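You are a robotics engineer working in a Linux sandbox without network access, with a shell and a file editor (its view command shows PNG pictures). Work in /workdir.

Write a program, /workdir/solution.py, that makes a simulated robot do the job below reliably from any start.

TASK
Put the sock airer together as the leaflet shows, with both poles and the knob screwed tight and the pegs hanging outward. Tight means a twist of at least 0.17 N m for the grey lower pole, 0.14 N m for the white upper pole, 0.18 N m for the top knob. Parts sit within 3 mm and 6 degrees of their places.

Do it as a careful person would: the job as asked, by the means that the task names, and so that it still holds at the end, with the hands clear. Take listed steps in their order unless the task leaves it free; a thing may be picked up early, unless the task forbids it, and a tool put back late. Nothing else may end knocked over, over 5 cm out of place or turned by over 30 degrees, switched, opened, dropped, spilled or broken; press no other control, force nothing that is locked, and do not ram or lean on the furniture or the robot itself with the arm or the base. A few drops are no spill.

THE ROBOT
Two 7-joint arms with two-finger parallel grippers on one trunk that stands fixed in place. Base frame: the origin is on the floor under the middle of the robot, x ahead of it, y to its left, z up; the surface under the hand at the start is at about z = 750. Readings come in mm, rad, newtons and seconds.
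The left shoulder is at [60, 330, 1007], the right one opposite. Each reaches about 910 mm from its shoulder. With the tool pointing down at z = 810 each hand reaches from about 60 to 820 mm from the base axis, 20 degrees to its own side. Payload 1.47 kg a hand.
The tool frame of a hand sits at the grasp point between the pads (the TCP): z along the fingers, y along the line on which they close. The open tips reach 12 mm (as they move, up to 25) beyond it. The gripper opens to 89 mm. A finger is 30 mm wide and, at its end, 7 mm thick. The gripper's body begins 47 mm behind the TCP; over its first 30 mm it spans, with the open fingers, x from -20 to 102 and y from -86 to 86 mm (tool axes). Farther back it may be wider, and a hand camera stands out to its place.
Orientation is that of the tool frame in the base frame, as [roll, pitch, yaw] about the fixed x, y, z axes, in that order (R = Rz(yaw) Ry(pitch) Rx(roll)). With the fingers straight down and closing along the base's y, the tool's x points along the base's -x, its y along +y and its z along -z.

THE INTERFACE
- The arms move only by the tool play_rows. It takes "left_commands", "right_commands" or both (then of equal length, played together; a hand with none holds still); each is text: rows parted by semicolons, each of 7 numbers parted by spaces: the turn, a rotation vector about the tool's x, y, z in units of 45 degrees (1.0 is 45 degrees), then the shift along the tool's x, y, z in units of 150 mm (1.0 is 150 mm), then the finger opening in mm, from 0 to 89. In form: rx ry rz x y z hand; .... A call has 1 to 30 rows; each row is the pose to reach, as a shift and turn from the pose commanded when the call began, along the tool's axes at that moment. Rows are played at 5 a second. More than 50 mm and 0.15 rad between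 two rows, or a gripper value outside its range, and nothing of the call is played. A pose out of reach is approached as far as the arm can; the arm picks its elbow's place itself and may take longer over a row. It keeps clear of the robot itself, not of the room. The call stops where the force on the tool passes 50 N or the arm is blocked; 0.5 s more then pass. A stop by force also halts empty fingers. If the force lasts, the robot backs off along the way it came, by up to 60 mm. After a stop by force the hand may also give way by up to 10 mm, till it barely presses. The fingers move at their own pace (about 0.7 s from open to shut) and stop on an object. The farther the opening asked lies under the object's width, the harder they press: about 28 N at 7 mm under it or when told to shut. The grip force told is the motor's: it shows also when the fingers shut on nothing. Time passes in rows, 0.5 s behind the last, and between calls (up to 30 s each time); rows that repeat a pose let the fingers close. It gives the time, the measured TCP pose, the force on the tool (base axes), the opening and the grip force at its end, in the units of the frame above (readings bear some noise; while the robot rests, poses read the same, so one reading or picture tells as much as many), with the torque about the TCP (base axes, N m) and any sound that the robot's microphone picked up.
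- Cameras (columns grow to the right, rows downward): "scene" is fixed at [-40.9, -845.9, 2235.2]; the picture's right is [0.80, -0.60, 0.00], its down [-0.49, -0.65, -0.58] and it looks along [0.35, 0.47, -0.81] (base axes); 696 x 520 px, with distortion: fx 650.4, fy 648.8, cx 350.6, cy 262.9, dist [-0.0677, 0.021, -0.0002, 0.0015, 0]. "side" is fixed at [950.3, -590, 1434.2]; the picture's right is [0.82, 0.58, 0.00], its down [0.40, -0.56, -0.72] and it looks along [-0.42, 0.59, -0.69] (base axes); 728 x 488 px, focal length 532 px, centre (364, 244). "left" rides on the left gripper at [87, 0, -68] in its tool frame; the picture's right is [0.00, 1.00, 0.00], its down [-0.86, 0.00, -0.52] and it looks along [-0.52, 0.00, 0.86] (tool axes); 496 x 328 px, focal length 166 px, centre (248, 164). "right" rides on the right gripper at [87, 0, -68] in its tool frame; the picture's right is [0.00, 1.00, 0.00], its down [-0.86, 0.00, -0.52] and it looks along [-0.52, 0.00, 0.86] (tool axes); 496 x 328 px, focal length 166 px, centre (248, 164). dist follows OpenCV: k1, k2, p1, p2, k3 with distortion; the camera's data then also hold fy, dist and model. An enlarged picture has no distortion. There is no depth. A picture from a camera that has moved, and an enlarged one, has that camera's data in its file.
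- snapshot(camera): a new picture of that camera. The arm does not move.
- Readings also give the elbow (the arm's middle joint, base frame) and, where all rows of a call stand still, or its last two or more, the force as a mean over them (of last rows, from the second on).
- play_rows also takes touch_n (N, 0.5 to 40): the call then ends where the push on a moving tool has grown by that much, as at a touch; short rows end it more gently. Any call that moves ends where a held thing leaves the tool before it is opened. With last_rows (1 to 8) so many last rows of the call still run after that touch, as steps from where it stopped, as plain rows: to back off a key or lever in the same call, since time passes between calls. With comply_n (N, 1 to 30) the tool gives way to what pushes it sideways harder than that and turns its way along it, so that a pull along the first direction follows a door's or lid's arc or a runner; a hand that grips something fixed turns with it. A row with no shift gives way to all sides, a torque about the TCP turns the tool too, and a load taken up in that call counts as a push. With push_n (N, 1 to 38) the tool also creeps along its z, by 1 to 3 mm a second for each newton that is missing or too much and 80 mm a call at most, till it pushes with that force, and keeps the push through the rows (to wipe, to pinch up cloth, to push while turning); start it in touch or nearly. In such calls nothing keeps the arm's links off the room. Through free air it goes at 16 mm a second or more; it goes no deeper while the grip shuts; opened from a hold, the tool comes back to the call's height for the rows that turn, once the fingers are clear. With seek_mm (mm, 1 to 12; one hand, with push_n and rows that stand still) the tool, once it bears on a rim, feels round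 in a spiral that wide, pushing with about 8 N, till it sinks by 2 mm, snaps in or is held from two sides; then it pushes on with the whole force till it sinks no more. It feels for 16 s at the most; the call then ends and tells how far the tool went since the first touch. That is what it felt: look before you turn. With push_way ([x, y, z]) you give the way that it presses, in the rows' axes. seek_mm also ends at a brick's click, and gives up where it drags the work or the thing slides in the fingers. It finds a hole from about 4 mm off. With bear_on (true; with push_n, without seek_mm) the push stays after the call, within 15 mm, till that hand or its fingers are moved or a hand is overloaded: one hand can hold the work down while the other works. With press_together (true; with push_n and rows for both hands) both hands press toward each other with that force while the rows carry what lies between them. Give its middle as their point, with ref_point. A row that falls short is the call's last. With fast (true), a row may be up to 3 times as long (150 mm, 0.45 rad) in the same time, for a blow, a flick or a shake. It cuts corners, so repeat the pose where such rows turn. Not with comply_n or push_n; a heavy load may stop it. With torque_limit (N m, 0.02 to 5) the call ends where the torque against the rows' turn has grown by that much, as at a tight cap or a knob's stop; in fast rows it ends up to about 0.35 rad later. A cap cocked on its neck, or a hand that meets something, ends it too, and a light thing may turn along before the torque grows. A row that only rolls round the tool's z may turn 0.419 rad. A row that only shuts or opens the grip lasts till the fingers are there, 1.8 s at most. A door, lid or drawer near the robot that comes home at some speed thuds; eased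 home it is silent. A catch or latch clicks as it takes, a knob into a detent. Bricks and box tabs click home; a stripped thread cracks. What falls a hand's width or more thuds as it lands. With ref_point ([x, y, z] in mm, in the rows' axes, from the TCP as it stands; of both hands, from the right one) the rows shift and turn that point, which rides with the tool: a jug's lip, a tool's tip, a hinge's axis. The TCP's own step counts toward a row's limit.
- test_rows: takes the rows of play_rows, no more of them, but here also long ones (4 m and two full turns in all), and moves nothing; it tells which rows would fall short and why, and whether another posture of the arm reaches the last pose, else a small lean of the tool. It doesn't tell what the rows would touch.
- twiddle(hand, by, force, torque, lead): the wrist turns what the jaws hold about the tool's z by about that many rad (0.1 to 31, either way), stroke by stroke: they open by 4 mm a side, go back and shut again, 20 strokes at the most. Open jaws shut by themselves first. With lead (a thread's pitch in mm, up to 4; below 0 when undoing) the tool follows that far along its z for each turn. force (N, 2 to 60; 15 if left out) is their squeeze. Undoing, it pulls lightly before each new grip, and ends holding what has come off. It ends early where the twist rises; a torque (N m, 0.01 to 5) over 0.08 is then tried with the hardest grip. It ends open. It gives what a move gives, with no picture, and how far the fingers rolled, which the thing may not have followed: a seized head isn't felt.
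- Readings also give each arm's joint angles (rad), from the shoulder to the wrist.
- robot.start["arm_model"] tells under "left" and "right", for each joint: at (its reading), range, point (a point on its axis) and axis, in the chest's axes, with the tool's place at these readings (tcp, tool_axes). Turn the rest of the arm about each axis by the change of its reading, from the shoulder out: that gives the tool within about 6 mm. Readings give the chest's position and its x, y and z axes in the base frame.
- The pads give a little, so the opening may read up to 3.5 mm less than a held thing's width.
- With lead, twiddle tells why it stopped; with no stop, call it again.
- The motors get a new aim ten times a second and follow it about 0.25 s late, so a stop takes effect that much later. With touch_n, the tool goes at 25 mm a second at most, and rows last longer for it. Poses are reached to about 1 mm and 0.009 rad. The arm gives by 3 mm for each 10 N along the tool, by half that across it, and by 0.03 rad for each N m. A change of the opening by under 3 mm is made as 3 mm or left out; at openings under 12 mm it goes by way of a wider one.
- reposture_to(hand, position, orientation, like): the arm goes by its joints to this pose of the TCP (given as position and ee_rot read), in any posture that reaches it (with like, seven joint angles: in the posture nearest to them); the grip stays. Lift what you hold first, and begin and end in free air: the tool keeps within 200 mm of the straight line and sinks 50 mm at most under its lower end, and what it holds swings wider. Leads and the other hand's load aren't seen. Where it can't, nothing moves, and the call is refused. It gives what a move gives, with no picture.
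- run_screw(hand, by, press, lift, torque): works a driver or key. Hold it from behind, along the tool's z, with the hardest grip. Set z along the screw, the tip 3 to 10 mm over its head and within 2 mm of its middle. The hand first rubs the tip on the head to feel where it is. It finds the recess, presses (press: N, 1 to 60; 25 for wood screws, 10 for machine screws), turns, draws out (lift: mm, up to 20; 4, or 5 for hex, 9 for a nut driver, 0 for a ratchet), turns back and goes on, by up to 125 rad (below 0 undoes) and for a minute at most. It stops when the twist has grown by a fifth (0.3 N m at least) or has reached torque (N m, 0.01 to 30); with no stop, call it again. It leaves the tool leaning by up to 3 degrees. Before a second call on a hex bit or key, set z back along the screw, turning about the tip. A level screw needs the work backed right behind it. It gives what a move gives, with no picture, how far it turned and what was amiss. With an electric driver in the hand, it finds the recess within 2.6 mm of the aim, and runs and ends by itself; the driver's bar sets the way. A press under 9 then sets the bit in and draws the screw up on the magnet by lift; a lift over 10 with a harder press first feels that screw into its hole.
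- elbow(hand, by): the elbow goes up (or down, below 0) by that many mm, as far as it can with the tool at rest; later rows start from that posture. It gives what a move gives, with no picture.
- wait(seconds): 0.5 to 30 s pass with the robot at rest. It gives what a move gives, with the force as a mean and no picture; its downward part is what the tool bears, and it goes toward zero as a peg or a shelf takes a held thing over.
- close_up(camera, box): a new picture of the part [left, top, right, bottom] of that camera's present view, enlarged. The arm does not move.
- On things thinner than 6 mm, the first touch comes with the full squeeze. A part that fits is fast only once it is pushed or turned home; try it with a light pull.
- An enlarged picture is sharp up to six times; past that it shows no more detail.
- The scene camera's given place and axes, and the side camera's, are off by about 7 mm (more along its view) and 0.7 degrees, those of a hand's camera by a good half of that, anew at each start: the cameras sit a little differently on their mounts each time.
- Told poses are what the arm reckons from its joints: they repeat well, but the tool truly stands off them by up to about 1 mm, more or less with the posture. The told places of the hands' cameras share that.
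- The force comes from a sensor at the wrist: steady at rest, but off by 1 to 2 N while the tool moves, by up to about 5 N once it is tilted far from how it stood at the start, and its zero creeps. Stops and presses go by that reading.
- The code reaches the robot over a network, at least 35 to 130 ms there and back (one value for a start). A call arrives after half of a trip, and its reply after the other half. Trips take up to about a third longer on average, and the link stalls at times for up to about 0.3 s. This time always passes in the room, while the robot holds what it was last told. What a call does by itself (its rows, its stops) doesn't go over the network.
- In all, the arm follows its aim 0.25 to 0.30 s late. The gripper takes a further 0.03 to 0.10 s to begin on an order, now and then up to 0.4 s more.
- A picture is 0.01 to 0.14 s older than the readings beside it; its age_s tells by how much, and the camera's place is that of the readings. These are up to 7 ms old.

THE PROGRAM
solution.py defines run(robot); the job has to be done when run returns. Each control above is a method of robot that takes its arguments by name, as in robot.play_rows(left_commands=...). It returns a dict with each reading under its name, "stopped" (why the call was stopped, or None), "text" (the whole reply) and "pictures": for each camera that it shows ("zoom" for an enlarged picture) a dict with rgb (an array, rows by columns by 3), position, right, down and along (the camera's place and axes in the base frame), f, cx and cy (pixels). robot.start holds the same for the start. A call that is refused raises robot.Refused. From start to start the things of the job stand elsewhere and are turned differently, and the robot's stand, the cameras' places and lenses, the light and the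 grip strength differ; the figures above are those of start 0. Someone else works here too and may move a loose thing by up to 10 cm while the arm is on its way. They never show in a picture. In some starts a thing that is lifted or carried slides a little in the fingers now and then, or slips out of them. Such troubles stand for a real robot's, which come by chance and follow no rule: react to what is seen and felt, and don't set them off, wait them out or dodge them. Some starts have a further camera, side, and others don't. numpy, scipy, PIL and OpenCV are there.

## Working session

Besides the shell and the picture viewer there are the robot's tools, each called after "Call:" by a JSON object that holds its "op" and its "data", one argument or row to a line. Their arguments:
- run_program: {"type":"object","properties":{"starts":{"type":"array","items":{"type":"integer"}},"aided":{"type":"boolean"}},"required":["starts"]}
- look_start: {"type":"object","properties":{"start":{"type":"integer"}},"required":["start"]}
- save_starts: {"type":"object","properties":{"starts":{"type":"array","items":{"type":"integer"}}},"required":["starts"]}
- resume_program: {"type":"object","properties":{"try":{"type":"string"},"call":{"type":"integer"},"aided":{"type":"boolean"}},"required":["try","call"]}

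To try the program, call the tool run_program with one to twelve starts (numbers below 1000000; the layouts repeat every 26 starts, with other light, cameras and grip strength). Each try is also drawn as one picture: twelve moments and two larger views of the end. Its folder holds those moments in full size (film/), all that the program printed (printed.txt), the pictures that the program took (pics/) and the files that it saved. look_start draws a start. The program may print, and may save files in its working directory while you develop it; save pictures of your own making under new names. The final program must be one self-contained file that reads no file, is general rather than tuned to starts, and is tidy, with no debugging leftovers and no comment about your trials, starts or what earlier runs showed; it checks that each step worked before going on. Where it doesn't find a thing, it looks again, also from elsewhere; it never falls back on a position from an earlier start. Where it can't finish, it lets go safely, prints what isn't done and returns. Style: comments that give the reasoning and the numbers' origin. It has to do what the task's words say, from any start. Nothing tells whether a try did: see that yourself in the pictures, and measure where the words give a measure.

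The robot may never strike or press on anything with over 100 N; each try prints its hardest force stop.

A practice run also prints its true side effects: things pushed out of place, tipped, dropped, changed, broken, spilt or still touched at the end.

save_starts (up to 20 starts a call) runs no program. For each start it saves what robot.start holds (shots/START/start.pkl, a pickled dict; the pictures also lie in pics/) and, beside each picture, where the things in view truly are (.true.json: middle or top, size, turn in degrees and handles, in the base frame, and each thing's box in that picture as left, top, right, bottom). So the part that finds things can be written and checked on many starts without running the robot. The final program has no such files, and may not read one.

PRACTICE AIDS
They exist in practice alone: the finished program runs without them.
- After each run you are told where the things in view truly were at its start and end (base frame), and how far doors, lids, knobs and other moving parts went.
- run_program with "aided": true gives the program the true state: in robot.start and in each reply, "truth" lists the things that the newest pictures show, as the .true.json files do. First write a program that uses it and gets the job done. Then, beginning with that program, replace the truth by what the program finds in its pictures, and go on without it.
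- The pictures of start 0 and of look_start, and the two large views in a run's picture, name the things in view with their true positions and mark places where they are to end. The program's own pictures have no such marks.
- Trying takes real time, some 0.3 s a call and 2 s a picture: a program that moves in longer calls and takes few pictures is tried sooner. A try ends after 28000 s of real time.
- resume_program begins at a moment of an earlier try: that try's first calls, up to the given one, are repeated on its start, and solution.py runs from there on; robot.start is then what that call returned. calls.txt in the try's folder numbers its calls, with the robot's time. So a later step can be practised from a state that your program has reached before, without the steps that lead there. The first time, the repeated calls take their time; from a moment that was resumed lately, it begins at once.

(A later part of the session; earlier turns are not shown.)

```bash
cd /workdir && cat src/z_job.py
```

```text
# ----------------------------------------------------------------------------------------
# The job.
# ----------------------------------------------------------------------------------------
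class Step:
    """A step of the leaflet: parts of a shape go down over depth mm onto a base, to their seats
    in the airer's frame. Threaded parts stop short by their thread and are then twisted tight."""

    def __init__(self, shape, base, height, depth, radius=0.0, twist=0.0):
        self.shape, self.base, self.depth, self.twist, self.central = shape, base, depth, twist, not radius
        self.seats = [spin @ shift(radius, 0, height) for spin in SIXTHS[:6 if radius else 1]]


# Each height is that of the parts under it.
STEPS = [Step(DISH, FOOT, 16, 18), Step(LOWER, FOOT, 20, 14, twist=0.17), Step(UPPER, LOWER, 90, 13, twist=0.14),
         Step(HUB, UPPER, 155, 58), Step(ARM, HUB, 175, 26, radius=22), Step(DISC, UPPER, 185, 28),
         Step(KNOB, UPPER, 201, 12, twist=0.18), Step(PEG, ARM, 185, 15, radius=120)]
# An arm droops over the hub's rim till the knob clamps it, and a peg leans by the play in its socket.
DROOP = {ARM: about(18 * X, turn(4 * DEG * Y)), PEG: turn(5 * DEG * Y)}
THREAD = 9.0            # mm, at most, by which a threaded part stands proud before it is turned
TWIST_MARGIN = 0.07     # N m: the wrist's torque reading is off by up to 0.03
LOW = (45, 58, 70)      # degrees off the vertical from which a camera sees under a hovering part
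PASS_COST = 1.5         # what passing a part to the other hand counts, against an awkward grasp


class Job(Handling):
    def __init__(self, robot):
        super().__init__(robot)
        self.seats = {}         # where each fitted part belongs
        self.pending = None     # the part that is on the airer, but not yet seen to sit or not yet tight
        self.landings = 0       # how often the present part has landed on a rim
        self.mishaps = Trouble, robot.Refused

    # -- getting ready --
    def survey(self):
        self.loose = []
        self.find_fixtures()
        self.calibrate()
        self.seats[self.fitted[0]] = np.eye(4)
        for aside, hand in itertools.product((0, -90), self.hands):
            shapes = (DISH, HUB, DISC, KNOB, LOWER, UPPER) if hand is self.left else (ARM, PEG)
            if shapes := list(filter(self.missing, shapes)):
                self.take_stock(hand, shapes, aside)
        self.fixtures = [body for body in self.fixtures if body.shape is not UNSURVEYED]
        for body in [body for body in self.loose if body.shape is PEG and body.quality < LIKELY]:
            self.loose.remove(body)     # it may lie another way up
            self.look_for(PEG, body.middle, 35)

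    def site(self):
        """Where the foot is best drawn to: both hands have to reach over the whole airer, whose
        arms should not roof over the parts that are needed after them."""
        now = self.airer.T[:3, 3]
        front = self.rack.T[0, 3] + TABLE_CORNER[0] + 90      # its rim 15 mm from the table's edge
        later = [body.middle[:2] for body in self.loose if body.shape in (DISC, KNOB, PEG)]

        def cost(spot):
            far = sum(max(0, norm(spot[:2] - hand.shoulder[:2]) - 530) for hand in self.hands)
            return far + 2 * max([0] + [210 - norm(spot[:2] - part) for part in later]) + 0.2 * norm(spot - now)

        spots = lattice((front, now[1] - 60, TABLE_Z), (max(front, now[0]), now[1] + 60, TABLE_Z), 10).reshape(-1, 3)
        for spot in sorted([now, *spots], key=cost):
            way = [Body(FOOT, pose(place)) for place in np.linspace(spot, now, 6, endpoint=False)]
            if spot is now or all(foot.gap(body, 15) > 12 for foot in way for body in self.fixtures + self.loose):
                return spot

    def draw_foot(self):
        """Slides the foot to its site. It is too heavy to lift; a pad pushes its stud, which lies
        loosely between the fingers, so that the hand may lean for reach."""
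        for _ in range(3):
            foot, way = self.fitted[0], self.site() - self.airer.T[:3, 3]
            note("DRAW", way)  #DEV
            if norm(way) < 25:
                return
            hands = self.hands[::1 if foot.middle[1] > 0 else -1]
            for lean, hand, k in itertools.product((0, 0.17, 0.3), hands, (1, -1)):
                approach = apply(turn(lean * unit(cross(foot.middle - hand.shoulder, Z))), -Z)
                T = frame_zy(apply(foot.world, (20 + 18 * lean) * Z) - tip_of(20) * approach, approach, k * way)
                access = self.access(hand, T, 12, [-HOVER * approach, way, way / 2], foot)
                if access:
                    break
            else:
                raise Trouble("the foot is out of reach")
            self.reach(hand, T @ shift(z=-HOVER), 20, access[1])
            before = foot.middle
            if self.refit_airer([hand.look(before, 85)]) and norm(foot.middle - before) < 4:
                if not hand.line(T, 4, touch_n=TOUCH):
                    hand.line(pose(way + 14 * unit(way)) @ T, 5, touch_n=25)    # 6 mm of play, and the arm gives 8
                    if hand.force @ unit(way) < -4:                             # the foot drags with about 10 N
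                        self.airer.T = shift(*(hand.T - T)[:2, 3] - 6 * unit(way)[:2]) @ self.airer.T
                    hand.line(pose(-5 * unit(way)) @ hand.T)
                hand.line(hand.T @ shift(z=-HOVER), 10)
            self.find_airer()
        raise Trouble("the foot does not follow the hand")

    # -- fetching a part --
    def free_seats(self, step):
        return [seat for seat in step.seats if not any(self.seats[body] is seat for body in self.fitted)]

    def fitting(self, hand, grasp, step):
        """A free seat that the hand reaches with that grasp while the other can watch: the seat,
        the tool's pose there, the opening and the joints above it; or None.

        The loose hub tips under two arms on one side, so they are kept in balance; else they go on
        from the left, so as not to roof over the rack. Pegs go on from the right, since those
        that are passed to the left hand find the seats on the left easiest.
        """
        options = [(seat, self.airer.T @ seat @ spin @ grasp.T)
                   for seat in self.free_seats(step) * grasp.final for spin in spins_of(step.shape)]

        def cost(option):
            outward = apply(self.airer.T, option[0][:3, 3]) - hand.shoulder
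            load = sum((self.seats[body] for body in self.fitted if body.shape is ARM), option[0])[:2, 0]
            order = {PEG: outward[1] / 15, ARM: 20 * (norm(load) > 1.1) - norm(outward) / 30}.get(step.shape, 0)
            return angle(option[1][:2, 0], outward[:2]) / 2 - 3 * option[1][:2, 2] @ unit(outward[:2]) + order

        for seat, T in sorted(options, key=cost):
            ways = [(step.depth + 30) * Z, -HOVER * T[:3, 2]]
            # Lining up may lean the tool by 4 degrees, which moves the wrist by 20 mm.
            if all(hand.chain.may_reach(pose(way) @ T, 20) for way in ways):
                if access := self.access(hand, T, grasp.width, ways, need=0.5):
                    with hand.supposed(access[1]), hand.other.supposed(hand.other.home_joints):
                        watched = step.shape is not PEG or any(
                            q is not hand.other.q for _, q in self.viewpoints(hand.other, self.mouth(step, seat), leans=LOW))
                    if watched:
                        return seat, T, *access
        return None

    def planner(self, step):
        """Gives plan(hand, grasp, passes): the next move on the way from that grasp to a seat
        with just so many passes from hand to hand, or None."""
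        firm = sorted(grasps_of(step.shape), key=lambda grasp: grasp.cost + angle(grasp.T[:3, 2], -Z) * grasp.final)
        firm = [grasp for grasp in firm if step.shape is not PEG or grasp.cost < 0.7]

        @functools.cache
        def plan(hand, grasp, passes):
            if not passes:
                return self.fitting(hand, grasp, step)
            for taken in firm:
                if norm(taken.pads - grasp.pads) > 25 * (step.shape is PEG) and plan(hand.other, taken, passes - 1):
                    for spin in spins_of(step.shape)[::2]:
                        if meeting := self.meeting(hand, grasp, taken.spun(spin)):
                            return taken.spun(spin), *meeting
            return None

        return plan

    def take(self, step, plan):
        """Picks up the part of that step that is easiest to bring to a seat."""
        if not any(body.shape is step.shape for body in self.loose):
            self.search(step.shape)
        parts = sorted((body for body in self.loose if body.shape is step.shape),
                       key=lambda body: norm(body.middle - self.airer.T[:3, 3]))
        for body in parts:
            options = [(cost + PASS_COST * passes, passes, *pick) for cost, *pick in self.picks(body) for passes in range(4)]
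            accesses = {}
            for _, passes, hand, grasp, T in sorted(options, key=lambda option: option[0]):
                if passes or grasp.final:
                    if id(T) not in accesses:
                        accesses[id(T)] = self.access(hand, T, grasp.width, [-HOVER * T[:3, 2], HOVER * Z], body)
                    # For want of a plan with up to two passes, the part is taken to be set down in the open.
                    if (accesses[id(T)] and (passes == 3 or plan(hand, grasp, passes))
                            and self.route(hand, T @ shift(z=-HOVER), accesses[id(T)][1], False)):
                        return self.pick(hand, body, grasp, T, *accesses[id(T)])
            note("no grasp", body, len(accesses), sum(map(bool, accesses.values())))  #DEV
        any(self.drag_out(body) for body in parts if body.shape in (PEG, DISC) or abs(body.world[2, 2]) < 0.5)
        for body in parts:
            self.lose(body)
        raise Trouble(f"there is no getting at the {step.shape.name}")

    def fetch(self, step):
        """Gets a part of that step into a hand that can fit it; gives the hand and the fitting."""
        if not self.held:
            self.take(step, self.planner(step))
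        for _ in range(4):
            hand, plan = self.left if self.left.held else self.right, self.planner(step)
            grasp = Grasp(inv(hand.held.T), hand.width, final=hand.grasp.final)
            if fitting := plan(hand, grasp, 0):
                return hand, *fitting
            passing = plan(hand, grasp, 1) or plan(hand, grasp, 2)
            if not passing:
                break
            self.hand_over(hand, *passing)
        self.set_down(self.left if self.left.held else self.right)
        raise Trouble(f"the {step.shape.name} cannot be fitted as it is held")

    # -- fitting it --
    def mouth(self, step, seat):
        """The top of what a part goes down over."""
        return apply(self.airer.T @ seat, step.depth * Z)

    def base_of(self, step, seat):
        return min((body for body in self.fitted if body.shape is step.base),
                   key=lambda body: norm(body.middle - apply(self.airer.T, seat[:3, 3])))

    def place_of(self, step, seat, body):
        """Where a part belongs, going by its base as that was measured. A round part keeps its turn."""
        base = self.base_of(step, seat)
        place = base.world @ inv(self.seats[base]) @ seat
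        if not step.central:
            return place
        return pose(place[:3, 3]) @ swing(body.world[:3, 2], place[:3, 2]) @ pose(R=body.world[:3, :3])

    def line_up(self, hand, step, seat):
        """Measures the held part and its base in the same pictures, so that the errors of the
        arms' readings cancel, and gives the tool's pose with the part seated."""
        body, base = hand.held, self.base_of(step, seat)
        point, radius = self.mouth(step, seat), max(55, body.shape.radius + 10)
        but = [body, *self.fitted] * (body.shape is not PEG)        # only a post is small enough to be hidden
        views = [hand.look(point, radius) or hand.look()]
        for enough in (LIKELY, DOUBTFUL):
            views += self.look_round(hand.other, point, radius, 2, but=but, seen=views, leans=LOW)
            found = self.refit_airer(views)
            if found and self.measure(body, views) > enough:
                break
        else:
            hand.line(shift(z=HOVER) @ hand.aim, 10)
            if not found:
                self.find_airer()
            raise Trouble(f"the {body.shape.name if found else 'airer'} is not where it was")
        if base.shape is ARM:       # it has 2 degrees of play in its slot
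            starts = [base.T @ turn(way) for way in (0 * Z, 0.02 * Z, -0.02 * Z, 0.02 * Y, -0.02 * Y)]
            self.measure(base, views, starts, (0.005, 0.02, 0.03, 0.5, 0.2, 0.3))
        free = {view.station: STATION_SLACK for view in views[1:]}
        free |= {body: (0.1, 3) if views[1:] else (0.005, 0.3), self.airer: (1e-4, 1e-4, 0.02, 2, 2, 0.5),
                 base: (0.002 if step.central else 0.015, 0.3)}
        near = [other for other in self.fitted if other is base or other.distance(point[None], 99)[0] < 60]
        fit([body, *near], views, free, (2, 1.5, 1, 0.7, 0.7), self.fitted)
        note("lined up", len(views), body.quality, hand.grasp.T @ body.T, "base", base.quality, inv(self.seats[base]) @ base.T, self.airer.T[2, 3])  #DEV
        return self.place_of(step, seat, body) @ inv(body.T)

    def lift_off(self, hand, step, T, why):
        hand.line(shift(z=T[2, 3] + step.depth + 20 - hand.T[2, 3]) @ hand.T, 4, touch_n=12)
        raise Trouble(f"the {step.shape.name} {why}")

    def insert(self, hand, step, T):
        """Lowers the held part to T by feel. If it lands on a rim, it feels round for the way in; but
        rubbing would turn the wheel, so an arm or a peg is lifted, to be lined up anew."""
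        def proud():
            return hand.T[2, 3] - T[2, 3] - THREAD * bool(step.twist)

        # From the third attempt on, the aim goes round by the golden angle, as far out as a part has play.
        aside = apply(turn(2.4 * self.landings * Z), 0.9 * (self.landings > 1) * X)
        hand.trim(pose(aside + (step.depth + 3) * Z) @ T, step=3, touch_n=TOUCH)
        hand.line(shift(z=-9) @ hand.aim, 1, touch_n=3) or hand.line(shift(z=4 - step.depth) @ hand.aim, 2, touch_n=4)
        note("proud", (hand.T - T)[:3, 3], hand.force)  #DEV
        if proud() > 2.5 and step.central:
            hand.play([hand.aim] * 2, push_n=6, seek_mm=2.5, push_way=(-hand.T[2, :3]).tolist())
            note("proud after seek", (hand.T - T)[:3, 3])  #DEV
        if proud() > 2.8 or hand.width < 1.5:
            self.landings += 1
            self.lift_off(hand, step, T, "does not go down")
        # What is let go under pressure jumps.
        hand.line(shift(z=max(T[2, 3], hand.T[2, 3]) - hand.aim[2, 3]) @ hand.aim)
        if not step.central:        # held far from its mouth, it may have swung up instead of going down
            body, before = hand.held, hand.held.T
            views = [eye.look(body.middle, body.shape.radius + 15) for eye in self.hands]
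            self.measure(body, list(filter(None, views)), [before])
            note("down", body.quality, body.seen, inv(before) @ body.T)  #DEV
            if body.quality < 0.45 or not close(before, body.T, 3.5, 0.1):
                self.landings, body.T = self.landings + 1, before
                self.lift_off(hand, step, T, "has shifted in the fingers")

    def sits(self, step, body, proud):
        """Whether a part is seen in its place, at most proud mm over it. In doubt, a hand looks from more sides."""
        seat, others = self.seats[body], self.fitted
        point, radius = apply(self.place_of(step, seat, body), body.shape.middle), max(55, body.shape.radius + 15)
        hand = min(self.hands, key=lambda hand: norm(hand.T[:3, 3] - point))
        views = [view for view in (hand.look(point, radius), hand.other.look(point, radius)) if view]
        for again in (False, True):
            if again:
                views += self.look_round(hand, point, radius, 2, but=self.fitted, seen=views, leans=(45, 58))
            self.fitted = [other for other in others if other is not body]
            found = self.refit_airer(views, [body])
            self.fitted, place = others, self.place_of(step, seat, body)
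            starts = [shift(z=z) @ place @ DROOP.get(body.shape, np.eye(4)) @ shake
                      for shake in shakes_of(body.shape)[:1 + 8 * (again or body.shape is HUB)] for z in (0, 5, 10, step.depth)]
            self.measure(body, views, [inv(self.airer.T) @ T for T in starts])
            off = inv(self.place_of(step, seat, body)) @ body.world
            note("INSPECT", body, len(views), off, "z %.1f" % body.T[2, 3])  #DEV
            # No part has more than 1 mm of play: one that has missed stands aside by its stud's width.
            if (body.quality > (DOUBTFUL if again else LIKELY) and off[2, 3] < proud and norm(off[:2, 3]) < 5
                    and norm(turn_of(off)) < (6 if body.shape is PEG else 9) * DEG):
                return True
        if body.quality > DOUBTFUL:
            return False
        body.T = seat
        self.lose(body) if found else self.find_airer()
        raise Trouble(f"the {step.shape.name} is not to be seen in its place")

    def take_back(self, step, body):
        """Takes a badly seated part off again. It is eased straight first: cocked, it would lift its base along."""
        hand, grasp = self.last_hold
        T, seated = body.world @ grasp.T, self.place_of(step, self.seats[body], body) @ grasp.T
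        access = self.access(hand, T, grasp.width, [-HOVER * T[:3, 2]], body, need=0)
        if not access:
            raise Trouble(f"the {body.shape.name} sits badly and is out of reach")
        self.reach(hand, T @ shift(z=-HOVER), *access)
        self.close_on(hand, T, grasp, body)
        self.fitted.remove(body)
        hand.line(seated, 1, touch_n=4)
        self.lift_off(hand, step, seated, "does not sit in its place")

    def put_on(self, step):
        hand, seat, T, opening, q = self.fetch(step)
        body = hand.held
        note("FIT", hand.side, step.shape.name, seat[:3, 3], T)  #DEV
        self.travel(hand, shift(z=step.depth + 30) @ T, q)
        for _ in range(3):
            if hand.line(shift(z=step.depth + 9) @ T, 5, touch_n=TOUCH):
                hand.line(shift(z=8) @ hand.T)
            guess, T = T, self.line_up(hand, step, seat)
            if close(guess, T, 6, 0.1):
                break
        self.insert(hand, step, T)
        self.pending, self.seats[body], self.last_hold = body, seat, (hand, Grasp(inv(body.T), hand.width, final=True))
        self.fitted.append(body)
        self.let_go(hand, opening, self.airer)

    def tighten(self, step, body):
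        """Screws a part down from straight above till the twist is reached, and sees that it is down."""
        grasp = grasps_of(step.shape)[0]
        axis = apply(body.world, grasp.pads)
        options = [(hand, shift(*axis[:2], body.world[2, 3]) @ spin @ grasp.T)
                   for hand in sorted(self.hands, key=lambda hand: norm(hand.T[:3, 3] - axis))
                   for spin in sorted(spins_of(step.shape), key=lambda spin: -(spin @ grasp.T)[0, 0])]
        for hand, T in options:
            if access := self.access(hand, T, grasp.width, [HOVER * Z], body, need=0.5):
                break
        else:
            raise Trouble(f"the {step.shape.name} is out of reach")
        if step.shape is KNOB:      # the arms may swing round with it
            self.go_home(hand.other)
        self.reach(hand, shift(z=HOVER) @ T, *access)
        tight, stopped = False, hand.line(T, 4, touch_n=TOUCH)
        for _ in range(4):
            if not stopped:
                reply = hand.call("twiddle", hand=hand.side, by=18, force=20, torque=step.twist + TWIST_MARGIN, lead=1.25)
                tight = "rose to the torque" in reply["text"]
                stopped = reply["stopped"] or "stopped:" in reply["text"]
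        self.let_go(hand, access[0])
        if not self.sits(step, body, 2.5) or not tight:
            raise Trouble(f"the {step.shape.name} is not screwed tight")
        for part in self.fitted:        # all are clamped now
            part.T = self.seats[part]

    def fit_part(self, step):
        if self.pending not in self.fitted:
            self.put_on(step)
        body = self.pending
        if not self.sits(step, body, 3.5 + THREAD * bool(step.twist)):
            self.take_back(step, body)
        if step.twist:
            self.tighten(step, body)
        if body.shape is HUB:       # the airer's frame turns with its slots
            self.airer.T = pose(self.airer.T[:3, 3]) @ turn(heading(body.world) * Z)
        if step.central:
            body.T = self.seats[body]
        self.pending, self.landings = None, 0

    # -- the whole --
    def recover(self):
        """After trouble: sees what the hands still hold, and how, and looks for what has gone missing."""
        for hand in self.hands:
            if hand.held:
                hand.fingers(0)
                if hand.width < 1.5:
                    self.lose(hand.held)
                else:
                    self.check_held(hand)
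        while self.last_seen and not self.held:
            self.look_for(*self.last_seen.pop(), 125)

    def persist(self, action, *arguments, attempts=12):
        for attempt in range(attempts):
            try:
                if attempt:
                    self.recover()
                return action(*arguments)
            except self.mishaps:
                note("TROUBLE", sys.exc_info()[1])  #DEV
                if attempt == attempts - 1:
                    raise

    def assemble(self):
        self.persist(self.survey)
        checkpoint(self, "survey")  #DEV
        self.persist(self.draw_foot)
        self.build()

    def build(self):
        for step in STEPS:
            while self.free_seats(step):
                checkpoint(self, step.shape.name[:4] + str(len(self.free_seats(step))))  #DEV
                self.persist(self.fit_part, step)
        # A push of 2 N on an arm's end may have undone a thread. The knob's twist passes through all three.
        checkpoint(self, "last")  #DEV
        self.pending = next(body for body in self.fitted if body.shape is KNOB)
        self.persist(self.fit_part, next(step for step in STEPS if step.shape is KNOB))
        checkpoint(self, "end")  #DEV

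    def leave(self):
        """Sets down what the hands still hold, and takes them clear."""
        for hand in sorted(self.hands, key=lambda hand: not hand.held):
            with contextlib.suppress(*self.mishaps):
                if hand.held:
                    self.set_down(hand)
                self.go_home(hand)


def run(robot):
    job = Job(robot)
    globals()["_SCENE"] = job  #DEV
    try:
        job.assemble()
        print("The airer is put together.")
    except job.mishaps as mishap:
        left = [f"{len(job.free_seats(step))} x {step.shape.name}" for step in STEPS if job.free_seats(step)]
        print(f"Not done: {mishap}. Still to fit: {', '.join(left) or 'nothing'}. The threads have not had their last check.")
    finally:
        job.leave()
```

```bash
cd /workdir && cat dev/mock.py dev/debug.py dev/resume.py dev/pegs.py
```

```text
"""Kinematic stand-in for the robot: python dev/mock.py LAYOUT ; runs /workdir/solution.py in /tmp/mock_N"""
exec(open('/workdir/dev/tools.py').read())
import runpy
SH={s.name:s for s in (FOOT,DISH,HUB,ARM,PEG,RACK,LOWER,UPPER,DISC,KNOB,BOARD,LEAFLET,TROLLEY,LAUNDRY)}
def _vis():
    V={}; cyl=lambda s,r,a,b,n=32:s.prism(circle(n)[:,:2]*r,a,b,edges=False)
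    V['foot']=cyl(cyl(Shape(''),74.3,0,13.2,48),4.05,13,33.4,16)
    s=cyl(Shape(''),56.5,0,3.5)
    for k in range(36): s.prism([(54,0),(56.4,0),(60.9,18),(57.9,18)],-5.3,5.3,turn(Z*k*10*DEG)@ACROSS,edges=False)
    V['dish']=s; s=cyl(cyl(Shape(''),40,0,18),12.3,18,28)
    for T in SIXTHS:
        a=np.linspace(6.17,53.83,6)*DEG; s.prism([(7.45,4.3)]+list(zip(40*np.cos(a),40*np.sin(a))),18,28,T,edges=False)
    V['hub']=s
    for sh in (LOWER,UPPER,DISC,KNOB):
        s=Shape('')
        for c,_,_ in sh.blocks: cyl(s,norm(c[0,:2]),c[:,2].min(),c[:,2].max(),24)
        V[sh.name]=s
    return {k:v.done() for k,v in V.items()}
VIS=_vis(); COL=dict(dark=(45,45,48),blue=(40,70,130),teal=(25,100,95),white=(190,190,185),orange=(150,80,25),wood=(110,88,60))
def render(C,f,c,bodies):
    g=np.stack(np.meshgrid(np.arange(496),np.arange(328)),-1); d=(np.dstack([(g-c+.5)/f,np.ones((328,496))])@C[:3,:3].T).astype('float32'); e=C[:3,3]
    depth=np.where(d[...,2]<0,(750-e[2])/np.minimum(d[...,2],-1e-6),1e9).astype('float32'); im=np.full((328,496,3),112,'float32'); L=unit([.3,.45,.85]); Ci=inv(C)
    for b in bodies:
        if not b.shape.tint: continue
        W=b.world
        for corners,N,o in VIS.get(b.shape.name,b.shape).blocks:
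            p=apply(Ci@W,corners)
            if p[:,2].max()<5: continue
            if p[:,2].min()>2:
                u=c+f*p[:,:2]/p[:,2:]; a=np.maximum(0,u.min(0)-1).astype(int); z=np.minimum((496,328),u.max(0)+2).astype(int)
                if (z<=a).any(): continue
            else: a,z=(0,0),(496,328)
            sl=np.s_[a[1]:z[1],a[0]:z[0]]; Nw=(N@W[:3,:3].T).astype('float32'); gap=(o-N@apply(inv(W),e)).astype('float32'); rate=np.tensordot(Nw,d[sl],(1,2)); rate[rate==0]=1e-9; at=gap[:,None,None]/rate
            en=np.where(rate<0,at,0); t=en.max(0); hit=(t<np.where(rate>0,at,1e9).min(0))&(t<depth[sl])&(t>0)
            depth[sl][hit]=t[hit]; im[sl][hit]=(.7+.35*(Nw@L))[en[:,hit].argmax(0)][:,None]*np.array(COL[b.shape.tint])*(.3 if b.shape.name=='hand' else 1)
    return np.clip(cv2.GaussianBlur(im,(0,0),.7),0,255).astype('uint8')
_R=np.random.default_rng(int(os.environ.get('SEED',1))); _E={k:(_R.normal(0,.5,(3,7)),_R.uniform(0,6,3)) for k in('left','right')}
def err(h,q): A,p=_E[h.side]; return .6*np.sin(A@q+p)
class Refused(Exception): pass
class Mock:
    Refused=Refused
    def __init__(s,start,bodies):
        s.bodies=bodies; s.clock=0; s.base=start; s.H={}; s.n=0; s.stack=[b for b in bodies if b.shape is FOOT]
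        for side in('left','right'):
            h=Frame(np.eye(4)); h.chain=Chain(start,side); h.q=np.array(start[side+'_joint angles']); h.T=h.chain.forward(h.q)[0]; h.w=89; h.held=None; h.side=side; s.H[side]=h
        s.start={**start,**s.reply()}
    def reply(s,stopped=None,text=''):
        r=dict(clock=s.clock,stopped=stopped,text=text+(stopped or ''),pictures={}); s.n+=1
        for k,h in s.H.items():
            r|={k+'_position':(h.T[:3,3]+err(h,h.q)).round(1),k+'_ee_rot':Rotation.from_matrix(h.T[:3,:3]).as_euler('xyz').round(3),k+'_force':getattr(h,'F',[0,0,0]),k+'_wrist_torque':[0,0,0],k+'_grip_width':round(h.w,1),k+'_grip_force':0,k+'_joint angles':h.q}
        return r
    def check(s,h):
        G=Body(gripper(round(h.w)),h.T); o=s.H['left' if h.side=='right' else 'right']
        for b in s.bodies+[Body(gripper(round(o.w)),o.T)]:
            if b is not h.held and G.gap(b,3)<-2.2: print('MOCK HIT',s.n,h.side,b.shape.name,G.gap(b,3).round(1)); return True
    def seat(s,b):
        F=s.stack[0].world; p=apply(inv(F),b.world[:3,3]); z=SEATS.get(b.shape)
        if z is not None and abs(norm(p[:2])-{ARM:22,PEG:120}.get(b.shape,0))<4 and p[2]>z-5: return p[2]-z,True
        return apply(b.world,b.shape.corners)[:,2].min()-750,False
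    def play_rows(s,left_commands=None,right_commands=None,touch_n=None,push_n=None,**kw):
        h=s.H['left' if left_commands else 'right']; rows=np.array([r.split() for r in (left_commands or right_commands).split(';')],float); T0=h.T.copy(); assert len(rows)<=30
        s.clock+=.7; hit=False
        for r in rows:
            T=T0@pose(r[3:6]*150)@turn(r[:3]*45*DEG); d,a=apart(T,h.T); assert d<=50.1 and a<=.15,(d,a); assert 0<=r[6]<=89
            q=h.chain.solve(T,h.q); q=h.chain.posture(T) if q is None and s.n<6 else q; s.clock+=max(.2,d/25 if touch_n else 0)
            if q is None or (np.abs(q)>3.06).any(): print('MOCK REACH',s.n); return s.reply(text='out of reach')
            down=T[2,3]<h.T[2,3]-.01; h.T,h.q=T,q
            if h.held and h.held.carrier is h and h.held.shape is not FOOT and (touch_n or push_n):
                over,_=s.seat(h.held)
                if over<0 and down or push_n: h.T=shift(z=-over)@h.T; return s.reply(None if push_n else 'touch')
            if h.w==0 and not h.held:
                for b in s.bodies:
                    if b.shape is PEG and Body(gripper(0,False),h.T).gap(b,3)<(2.9 if push_n else 0):
                        if touch_n: return s.reply('touch')
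                        if push_n: b.T=shift(*(rows[0][3:6]*150@T0[:3,:3].T)[:2])@b.T
            F=s.stack[0]; p=apply(inv(h.T),apply(F.T,30*Z))
            if len(s.stack)==1 and h.w==20 and abs(p[0])<15 and 6<abs(p[1])<14 and 0<p[2]<25: F.T=shift(*(h.T[:2,1]*(np.sign(p[1])*6-p[1])))@F.T; h.F=10*h.T[:3,1]*np.sign(p[1])
            else: h.F=[0,0,0]
            s.grip(h,r[6]); hit=hit or s.check(h)
        return s.reply()
    def grip(s,h,o):
        other=s.H['left' if h.side=='right' else 'right']
        if h.held and o>h.w+1:
            b=h.held; h.held=None; W=b.world
            if other.held is b: b.carrier=other; b.T=inv(other.T)@W
            else: b.carrier=None; b.T=W
        if h.held: return
        if o<h.w:
            for b in s.bodies:
                p=apply(inv(h.T)@b.world,dense(b.shape)); t=tip_of(o+7); p=p[(abs(p[:,0])<15)&(abs(p[:,1])<h.w/2+.5)&(p[:,2]<t)&(p[:,2]>t-37)]
                if len(p) and np.ptp(p[:,1])>o:
                    h.w=np.ptp(p[:,1])-.5; h.held=b
                    if b.carrier is None: b.T=shift(y=-(p[:,1].max()+p[:,1].min())/2)@inv(h.T)@b.T; b.carrier=h
                    return
        h.w=o
    def reposture_to(s,hand,position,orientation,like):
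        h=s.H[hand]; T=pose(position,Rotation.from_euler('xyz',orientation).as_matrix()); q=h.chain.solve(T,np.array(like)); T=pose(-err(h,q))@T; q=h.chain.solve(T,q); s.clock+=1+np.abs(q-h.q).max()/.8; h.T,h.q=T,q; s.check(h); return s.reply()
    def wait(s,seconds): s.clock+=seconds; return s.reply()
    def twiddle(s,hand,by,force=15,torque=None,lead=None):
        h=s.H[hand]; s.grip(h,0) if not h.held else 0; s.clock+=20
        if h.held: h.T=shift(z=-s.seat(h.held)[0])@h.T
        s.grip(h,h.w+8); return s.reply(text=TWIDDLE_TEXT)
    def close_up(s,camera,box):
        h=s.H.get(camera,s.H['left']); C=h.T@CAMERA_MOUNT; k=min(496/(box[2]-box[0]),328/(box[3]-box[1])); c=np.array([248,164])+k*(np.array([248,164])-[(box[0]+box[2])/2,(box[1]+box[3])/2]); s.n+=1; s.clock+=.5
        B=s.bodies+[Body(gripper(round(g.w),g is not h),g.T) for g in s.H.values()]
        return dict(pictures=dict(zoom=dict(rgb=render(C,FOCAL*k,c,B),position=C[:3,3]+err(h,h.q),right=C[:3,0],down=C[:3,1],along=C[:3,2],f=FOCAL*k,cx=c[0],cy=c[1])))
    def snapshot(s,camera): return dict(pictures={camera:s.close_up(camera,[0,0,496,328])['pictures']['zoom']})
@functools.cache
def dense(sh):
    p=lattice(sh.low,sh.high,1. if sh.radius<50 else 2.).reshape(-1,3) if sh.radius<100 else sh.wire
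    return np.vstack([p[abs(sh.distance(p)+.7)<.7],sh.wire])
SEATS={DISH:16,LOWER:20,UPPER:90,HUB:155,ARM:175,DISC:185,KNOB:201,PEG:185}; TWIDDLE_TEXT='stopped: the twist at the wrist rose to the torque asked for'
if os.path.exists('/workdir/dev/mock_more.py'): exec(open('/workdir/dev/mock_more.py').read())
if __name__=='__main__':
    n=int(sys.argv[1]); B=[Body(SH[k],T) for k,T in pickle.load(open(f'/workdir/dev/layouts/{n}.pkl','rb'))]
    os.makedirs(f'/tmp/mock_{n}',exist_ok=True); os.chdir(f'/tmp/mock_{n}'); os.system('rm -f views.pkl')
    M=Mock(pickle.load(open('/workdir/shots/0/start.pkl','rb')),B); G=runpy.run_path('/workdir/solution.py'); cal=G['Survey'].calibrate
    def calibrate(S):
        cal(S)
        for h in S.hands: h.mount.T=CAMERA_MOUNT@pose(_R.normal(0,.2,3))@turn(_R.normal(0,.0007,3))
    G['Survey'].calibrate=calibrate; G['run'](M); print('mock',n,'done: clock %.0f calls %d cpu %.0f'%(M.clock,M.n,time.process_time()))
import sys, time, pickle, os
np.set_printoptions(precision=2, suppress=True, linewidth=200)
_LOG = open('log.txt', 'w', buffering=1); _T0 = time.time(); _CLOCK = [0, 0]; _KEPT = []
def _fmt(a):
    if isinstance(a, (float, np.floating)): return '%.2f' % a
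    if isinstance(a, np.ndarray) and a.shape == (4, 4): return 'T(%s %s)' % (a[:3, 3], (turn_of(a) / DEG).round(1))
    if isinstance(a, Body): return '<%s %s tilt%.1f yaw%.1f q%.2f>' % (a.shape.name, a.world[:3, 3].round(1), angle(a.world[:3, 2], Z) / DEG, heading(a.world) / DEG, a.quality)
    return str(a)
def note(*a): print('[%d %.0f %.0f p%d]' % (_CLOCK[1], _CLOCK[0], time.process_time(), len(_KEPT)), *map(_fmt, a), file=_LOG)
def trace(hand, control, arguments, reply):
    _CLOCK[0] = reply['clock']; _CLOCK[1] += 1
    text = [l for l in reply['text'].split('\n') if l.strip() and not l.startswith(('left_', 'right_', 'chest', 'clock', 'truth', 'hardest', 'stops so')) and 'joints allow' not in l]
    text = [l.split('; the commanded')[0] for l in text]
    opts = {k: v for k, v in arguments.items() if k not in ('hand', 'position', 'orientation', 'like', 'left_commands', 'right_commands')}
    note('   .', hand.side[0], control[:4], opts or '', hand.T[:3, 3], 'e', (hand.T - hand.aim)[:3, 3].round(1), 'F', hand.force, 'M', hand.torque, 'w', hand.width, reply[hand.side + '_grip_force'], 'q', hand.q.round(1), *text)
def keep(hand, picture, view):
    _CLOCK[1] += 1; view.number = len(_KEPT)
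    _KEPT.append(1)
    S = globals().get('_SCENE')
    state = [(b.shape.name, b.world, b.quality) for b in (S.bodies + [h.held for h in S.hands if h.held])] if S else []
    with open('views.pkl', 'ab') as f:
        pickle.dump(dict(side=hand.side, jpg=cv2.imencode('.jpg', picture['rgb'], [cv2.IMWRITE_JPEG_QUALITY, 97, cv2.IMWRITE_JPEG_SAMPLING_FACTOR, cv2.IMWRITE_JPEG_SAMPLING_FACTOR_444])[1], pic={k: v for k, v in picture.items() if k != 'rgb'}, station=view.station.T, sid=id(view.station),
                         mount=hand.mount.T, gains=hand.gains, w=hand.width, other=(hand.other.T, hand.other.width), state=state, call=_CLOCK[1]), f)
SH={s.name:s for s in (FOOT,DISH,HUB,ARM,PEG,RACK,LOWER,UPPER,DISC,KNOB,BOARD,LEAFLET,TROLLEY,LAUNDRY)}
def checkpoint(S,tag):
    B=lambda L:[(b.shape.name,b.T,b.quality) for b in L]
    pickle.dump(dict(fix=B(S.fixtures),loose=B(S.loose),fitted=B(S.fitted),seats=[S.seats[b] for b in S.fitted],airer=S.airer.T,hands=[(h.mount.T,h.gains,h.opening) for h in S.hands],call=_CLOCK[1],clock=_CLOCK[0],at=[h.T for h in S.hands]),open(f'state_{tag}.pkl','wb')); note('=== SAVED',tag)
def restore(S,robot):
    import glob
    for path in sorted(glob.glob('/workdir/runs/*/state_*.pkl'))[::-1]:
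        d=pickle.load(open(path,'rb'))
        if 'at' in d and all(apart(h.T,T)[0]<1.5 for h,T in zip(S.hands,d['at'])) and abs(d['clock']-robot.start['clock'])<40: break
    else: raise Exception('no state')
    set_state(S,d); note('RESTORED',path); return path
def set_state(S,d):
    def B(L,c=None):
        out=[Body(SH[n],T,c) for n,T,q in L]
        for b,l in zip(out,L): b.quality=l[2]
        return out
    S.fixtures,S.loose,S.fitted,S.airer.T=B(d['fix']),B(d['loose']),B(d['fitted'],S.airer),d['airer']; _CLOCK[1]=d['call']; S.board,S.rack=S.fixtures[1:3]
    for b,T in zip(S.fitted,d['seats']): S.seats[b]=min([np.eye(4)]+[s for st in STEPS if st.shape is b.shape for s in st.seats],key=lambda s:apart(s,T)[0])
    for h,(m,g,o) in zip(S.hands,d['hands']): h.mount.T,h.gains,h.opening=m,g,o
_assemble=Job.assemble
def _resume(self):
    robot=self.left.robot
    if robot.start['clock']<5: return _assemble(self)
    path=restore(self,robot)
    if 'survey' in path: self.persist(self.draw_foot)
    self.build()
Job.assemble=_resume
_TRUTH={}
class _Proxy:
    def __init__(s,r): s._r=r
    def __getattr__(s,k):
        f=getattr(s._r,k)
        if k not in('snapshot','close_up'): return f
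        def g(**kw):
            r=f(**kw); _TRUTH['now']=r.get('truth') or []; return r
        return g
_note=note
def note(*a):
    if a[0] in ('INSPECT','found','PICK') and _TRUTH.get('now'):
        b=[x for x in a if isinstance(x,Body)][0]; T=[t for t in _TRUTH['now'] if b.shape.name in t['name']]
        if T: t=min(T,key=lambda t:norm(t['centre']-b.middle)); a=(*a,'| true',(t['centre']-b.middle).round(1),t['yaw'],t['tilt'])
    _note(*a)
_run=run
def run(robot):
    try: _run(_Proxy(robot))
    except BaseException:
        import traceback; note('CRASH',traceback.format_exc()); raise
    finally: note('END')
"""python dev/pegs.py SEED N: random peg lies round the rack -> what take() would do"""
import sys; _a=sys.argv[1:]
exec(open('/workdir/dev/st.py').read())
from scipy.spatial import ConvexHull
S=job('011_start4/state_peg6.pkl'); rng=np.random.default_rng(int(_a[0])); step=STEPS[-1]
for b in S.fitted: b.T=S.seats[b]
for h in S.hands:
    q=h.chain.posture(h.home); h.q,h.T,h.limbs=q,h.home,h.chain.limbs(q); h.body=Body(gripper(30),h.T)
H=ConvexHull(PEG.corners).equations; com=np.array([11.5,0,-3.])
def rest(d):
    n=H[np.argmin(np.where(H[:,:3]@d>.1,-(H[:,:3]@com+H[:,3])/np.maximum(H[:,:3]@d,.1),1e9)),:3]; return swing(n,-Z)
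LIES=[turn(k*np.pi/2*X)@turn(-k*4*DEG*X) for k in(1,-1)]*2+[rest(-X)]*2+[rest(X)]
def lie():
    while 1:
        T=turn(rng.uniform(0,7)*Z)@LIES[rng.integers(len(LIES))]@pose(-PEG.middle); p=rng.uniform((-200,-230),(230,40)); on=abs(p[0])<160 and p[1]>-184
        b=Body(PEG,S.rack.T@shift(*p,8*on-Body(PEG,T).lowest)@T)
        if Body(PEG,shift(z=1)@b.T).gap(S.rack)>0.3 and S.edge_distance(b.middle)>10 and min(b.gap(o) for o in S.fixtures if o is not S.rack)>10 and not(on and p[1]>-30): return b,p
_LOG=open('/dev/null','w'); res=[]
class Did(Exception): pass
def pick(hand,body,grasp,T,opening,q): raise Did('pick %s w%d c%.1f f%d tilt%d open%d'%(hand.side[0],grasp.width,grasp.cost,grasp.final,angle(T[:3,2],-Z)/DEG,opening),hand,grasp)
S.pick=pick
def note(*a):
    if a[0]=='DRAG': raise Did('drag',a[3])
for i in range(int(_a[1])):
    b,p=lie(); t=time.process_time(); out=[]
    for k in range(3):
        S.loose=[b]; plan=S.planner(step)
        try: S.take(step,plan)
        except Trouble: out.append('NONE'); break
        except Did as d:
            out.append(d.args[0])
            if out[-1]=='drag': b.T=pose(d.args[1])@b.T; out.append(str(d.args[1][:2].round()))
            else: out.append('passes%d'%min(n for n in range(4) if n==3 or plan(*d.args[1:],n))); break
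    print(i,p.round(),'tilt%d axis%d'%(angle(b.T[:3,2],Z)/DEG,np.arctan2(b.T[1,2],b.T[0,2])/DEG),*out,'%.0fs'%(time.process_time()-t),flush=True)
```

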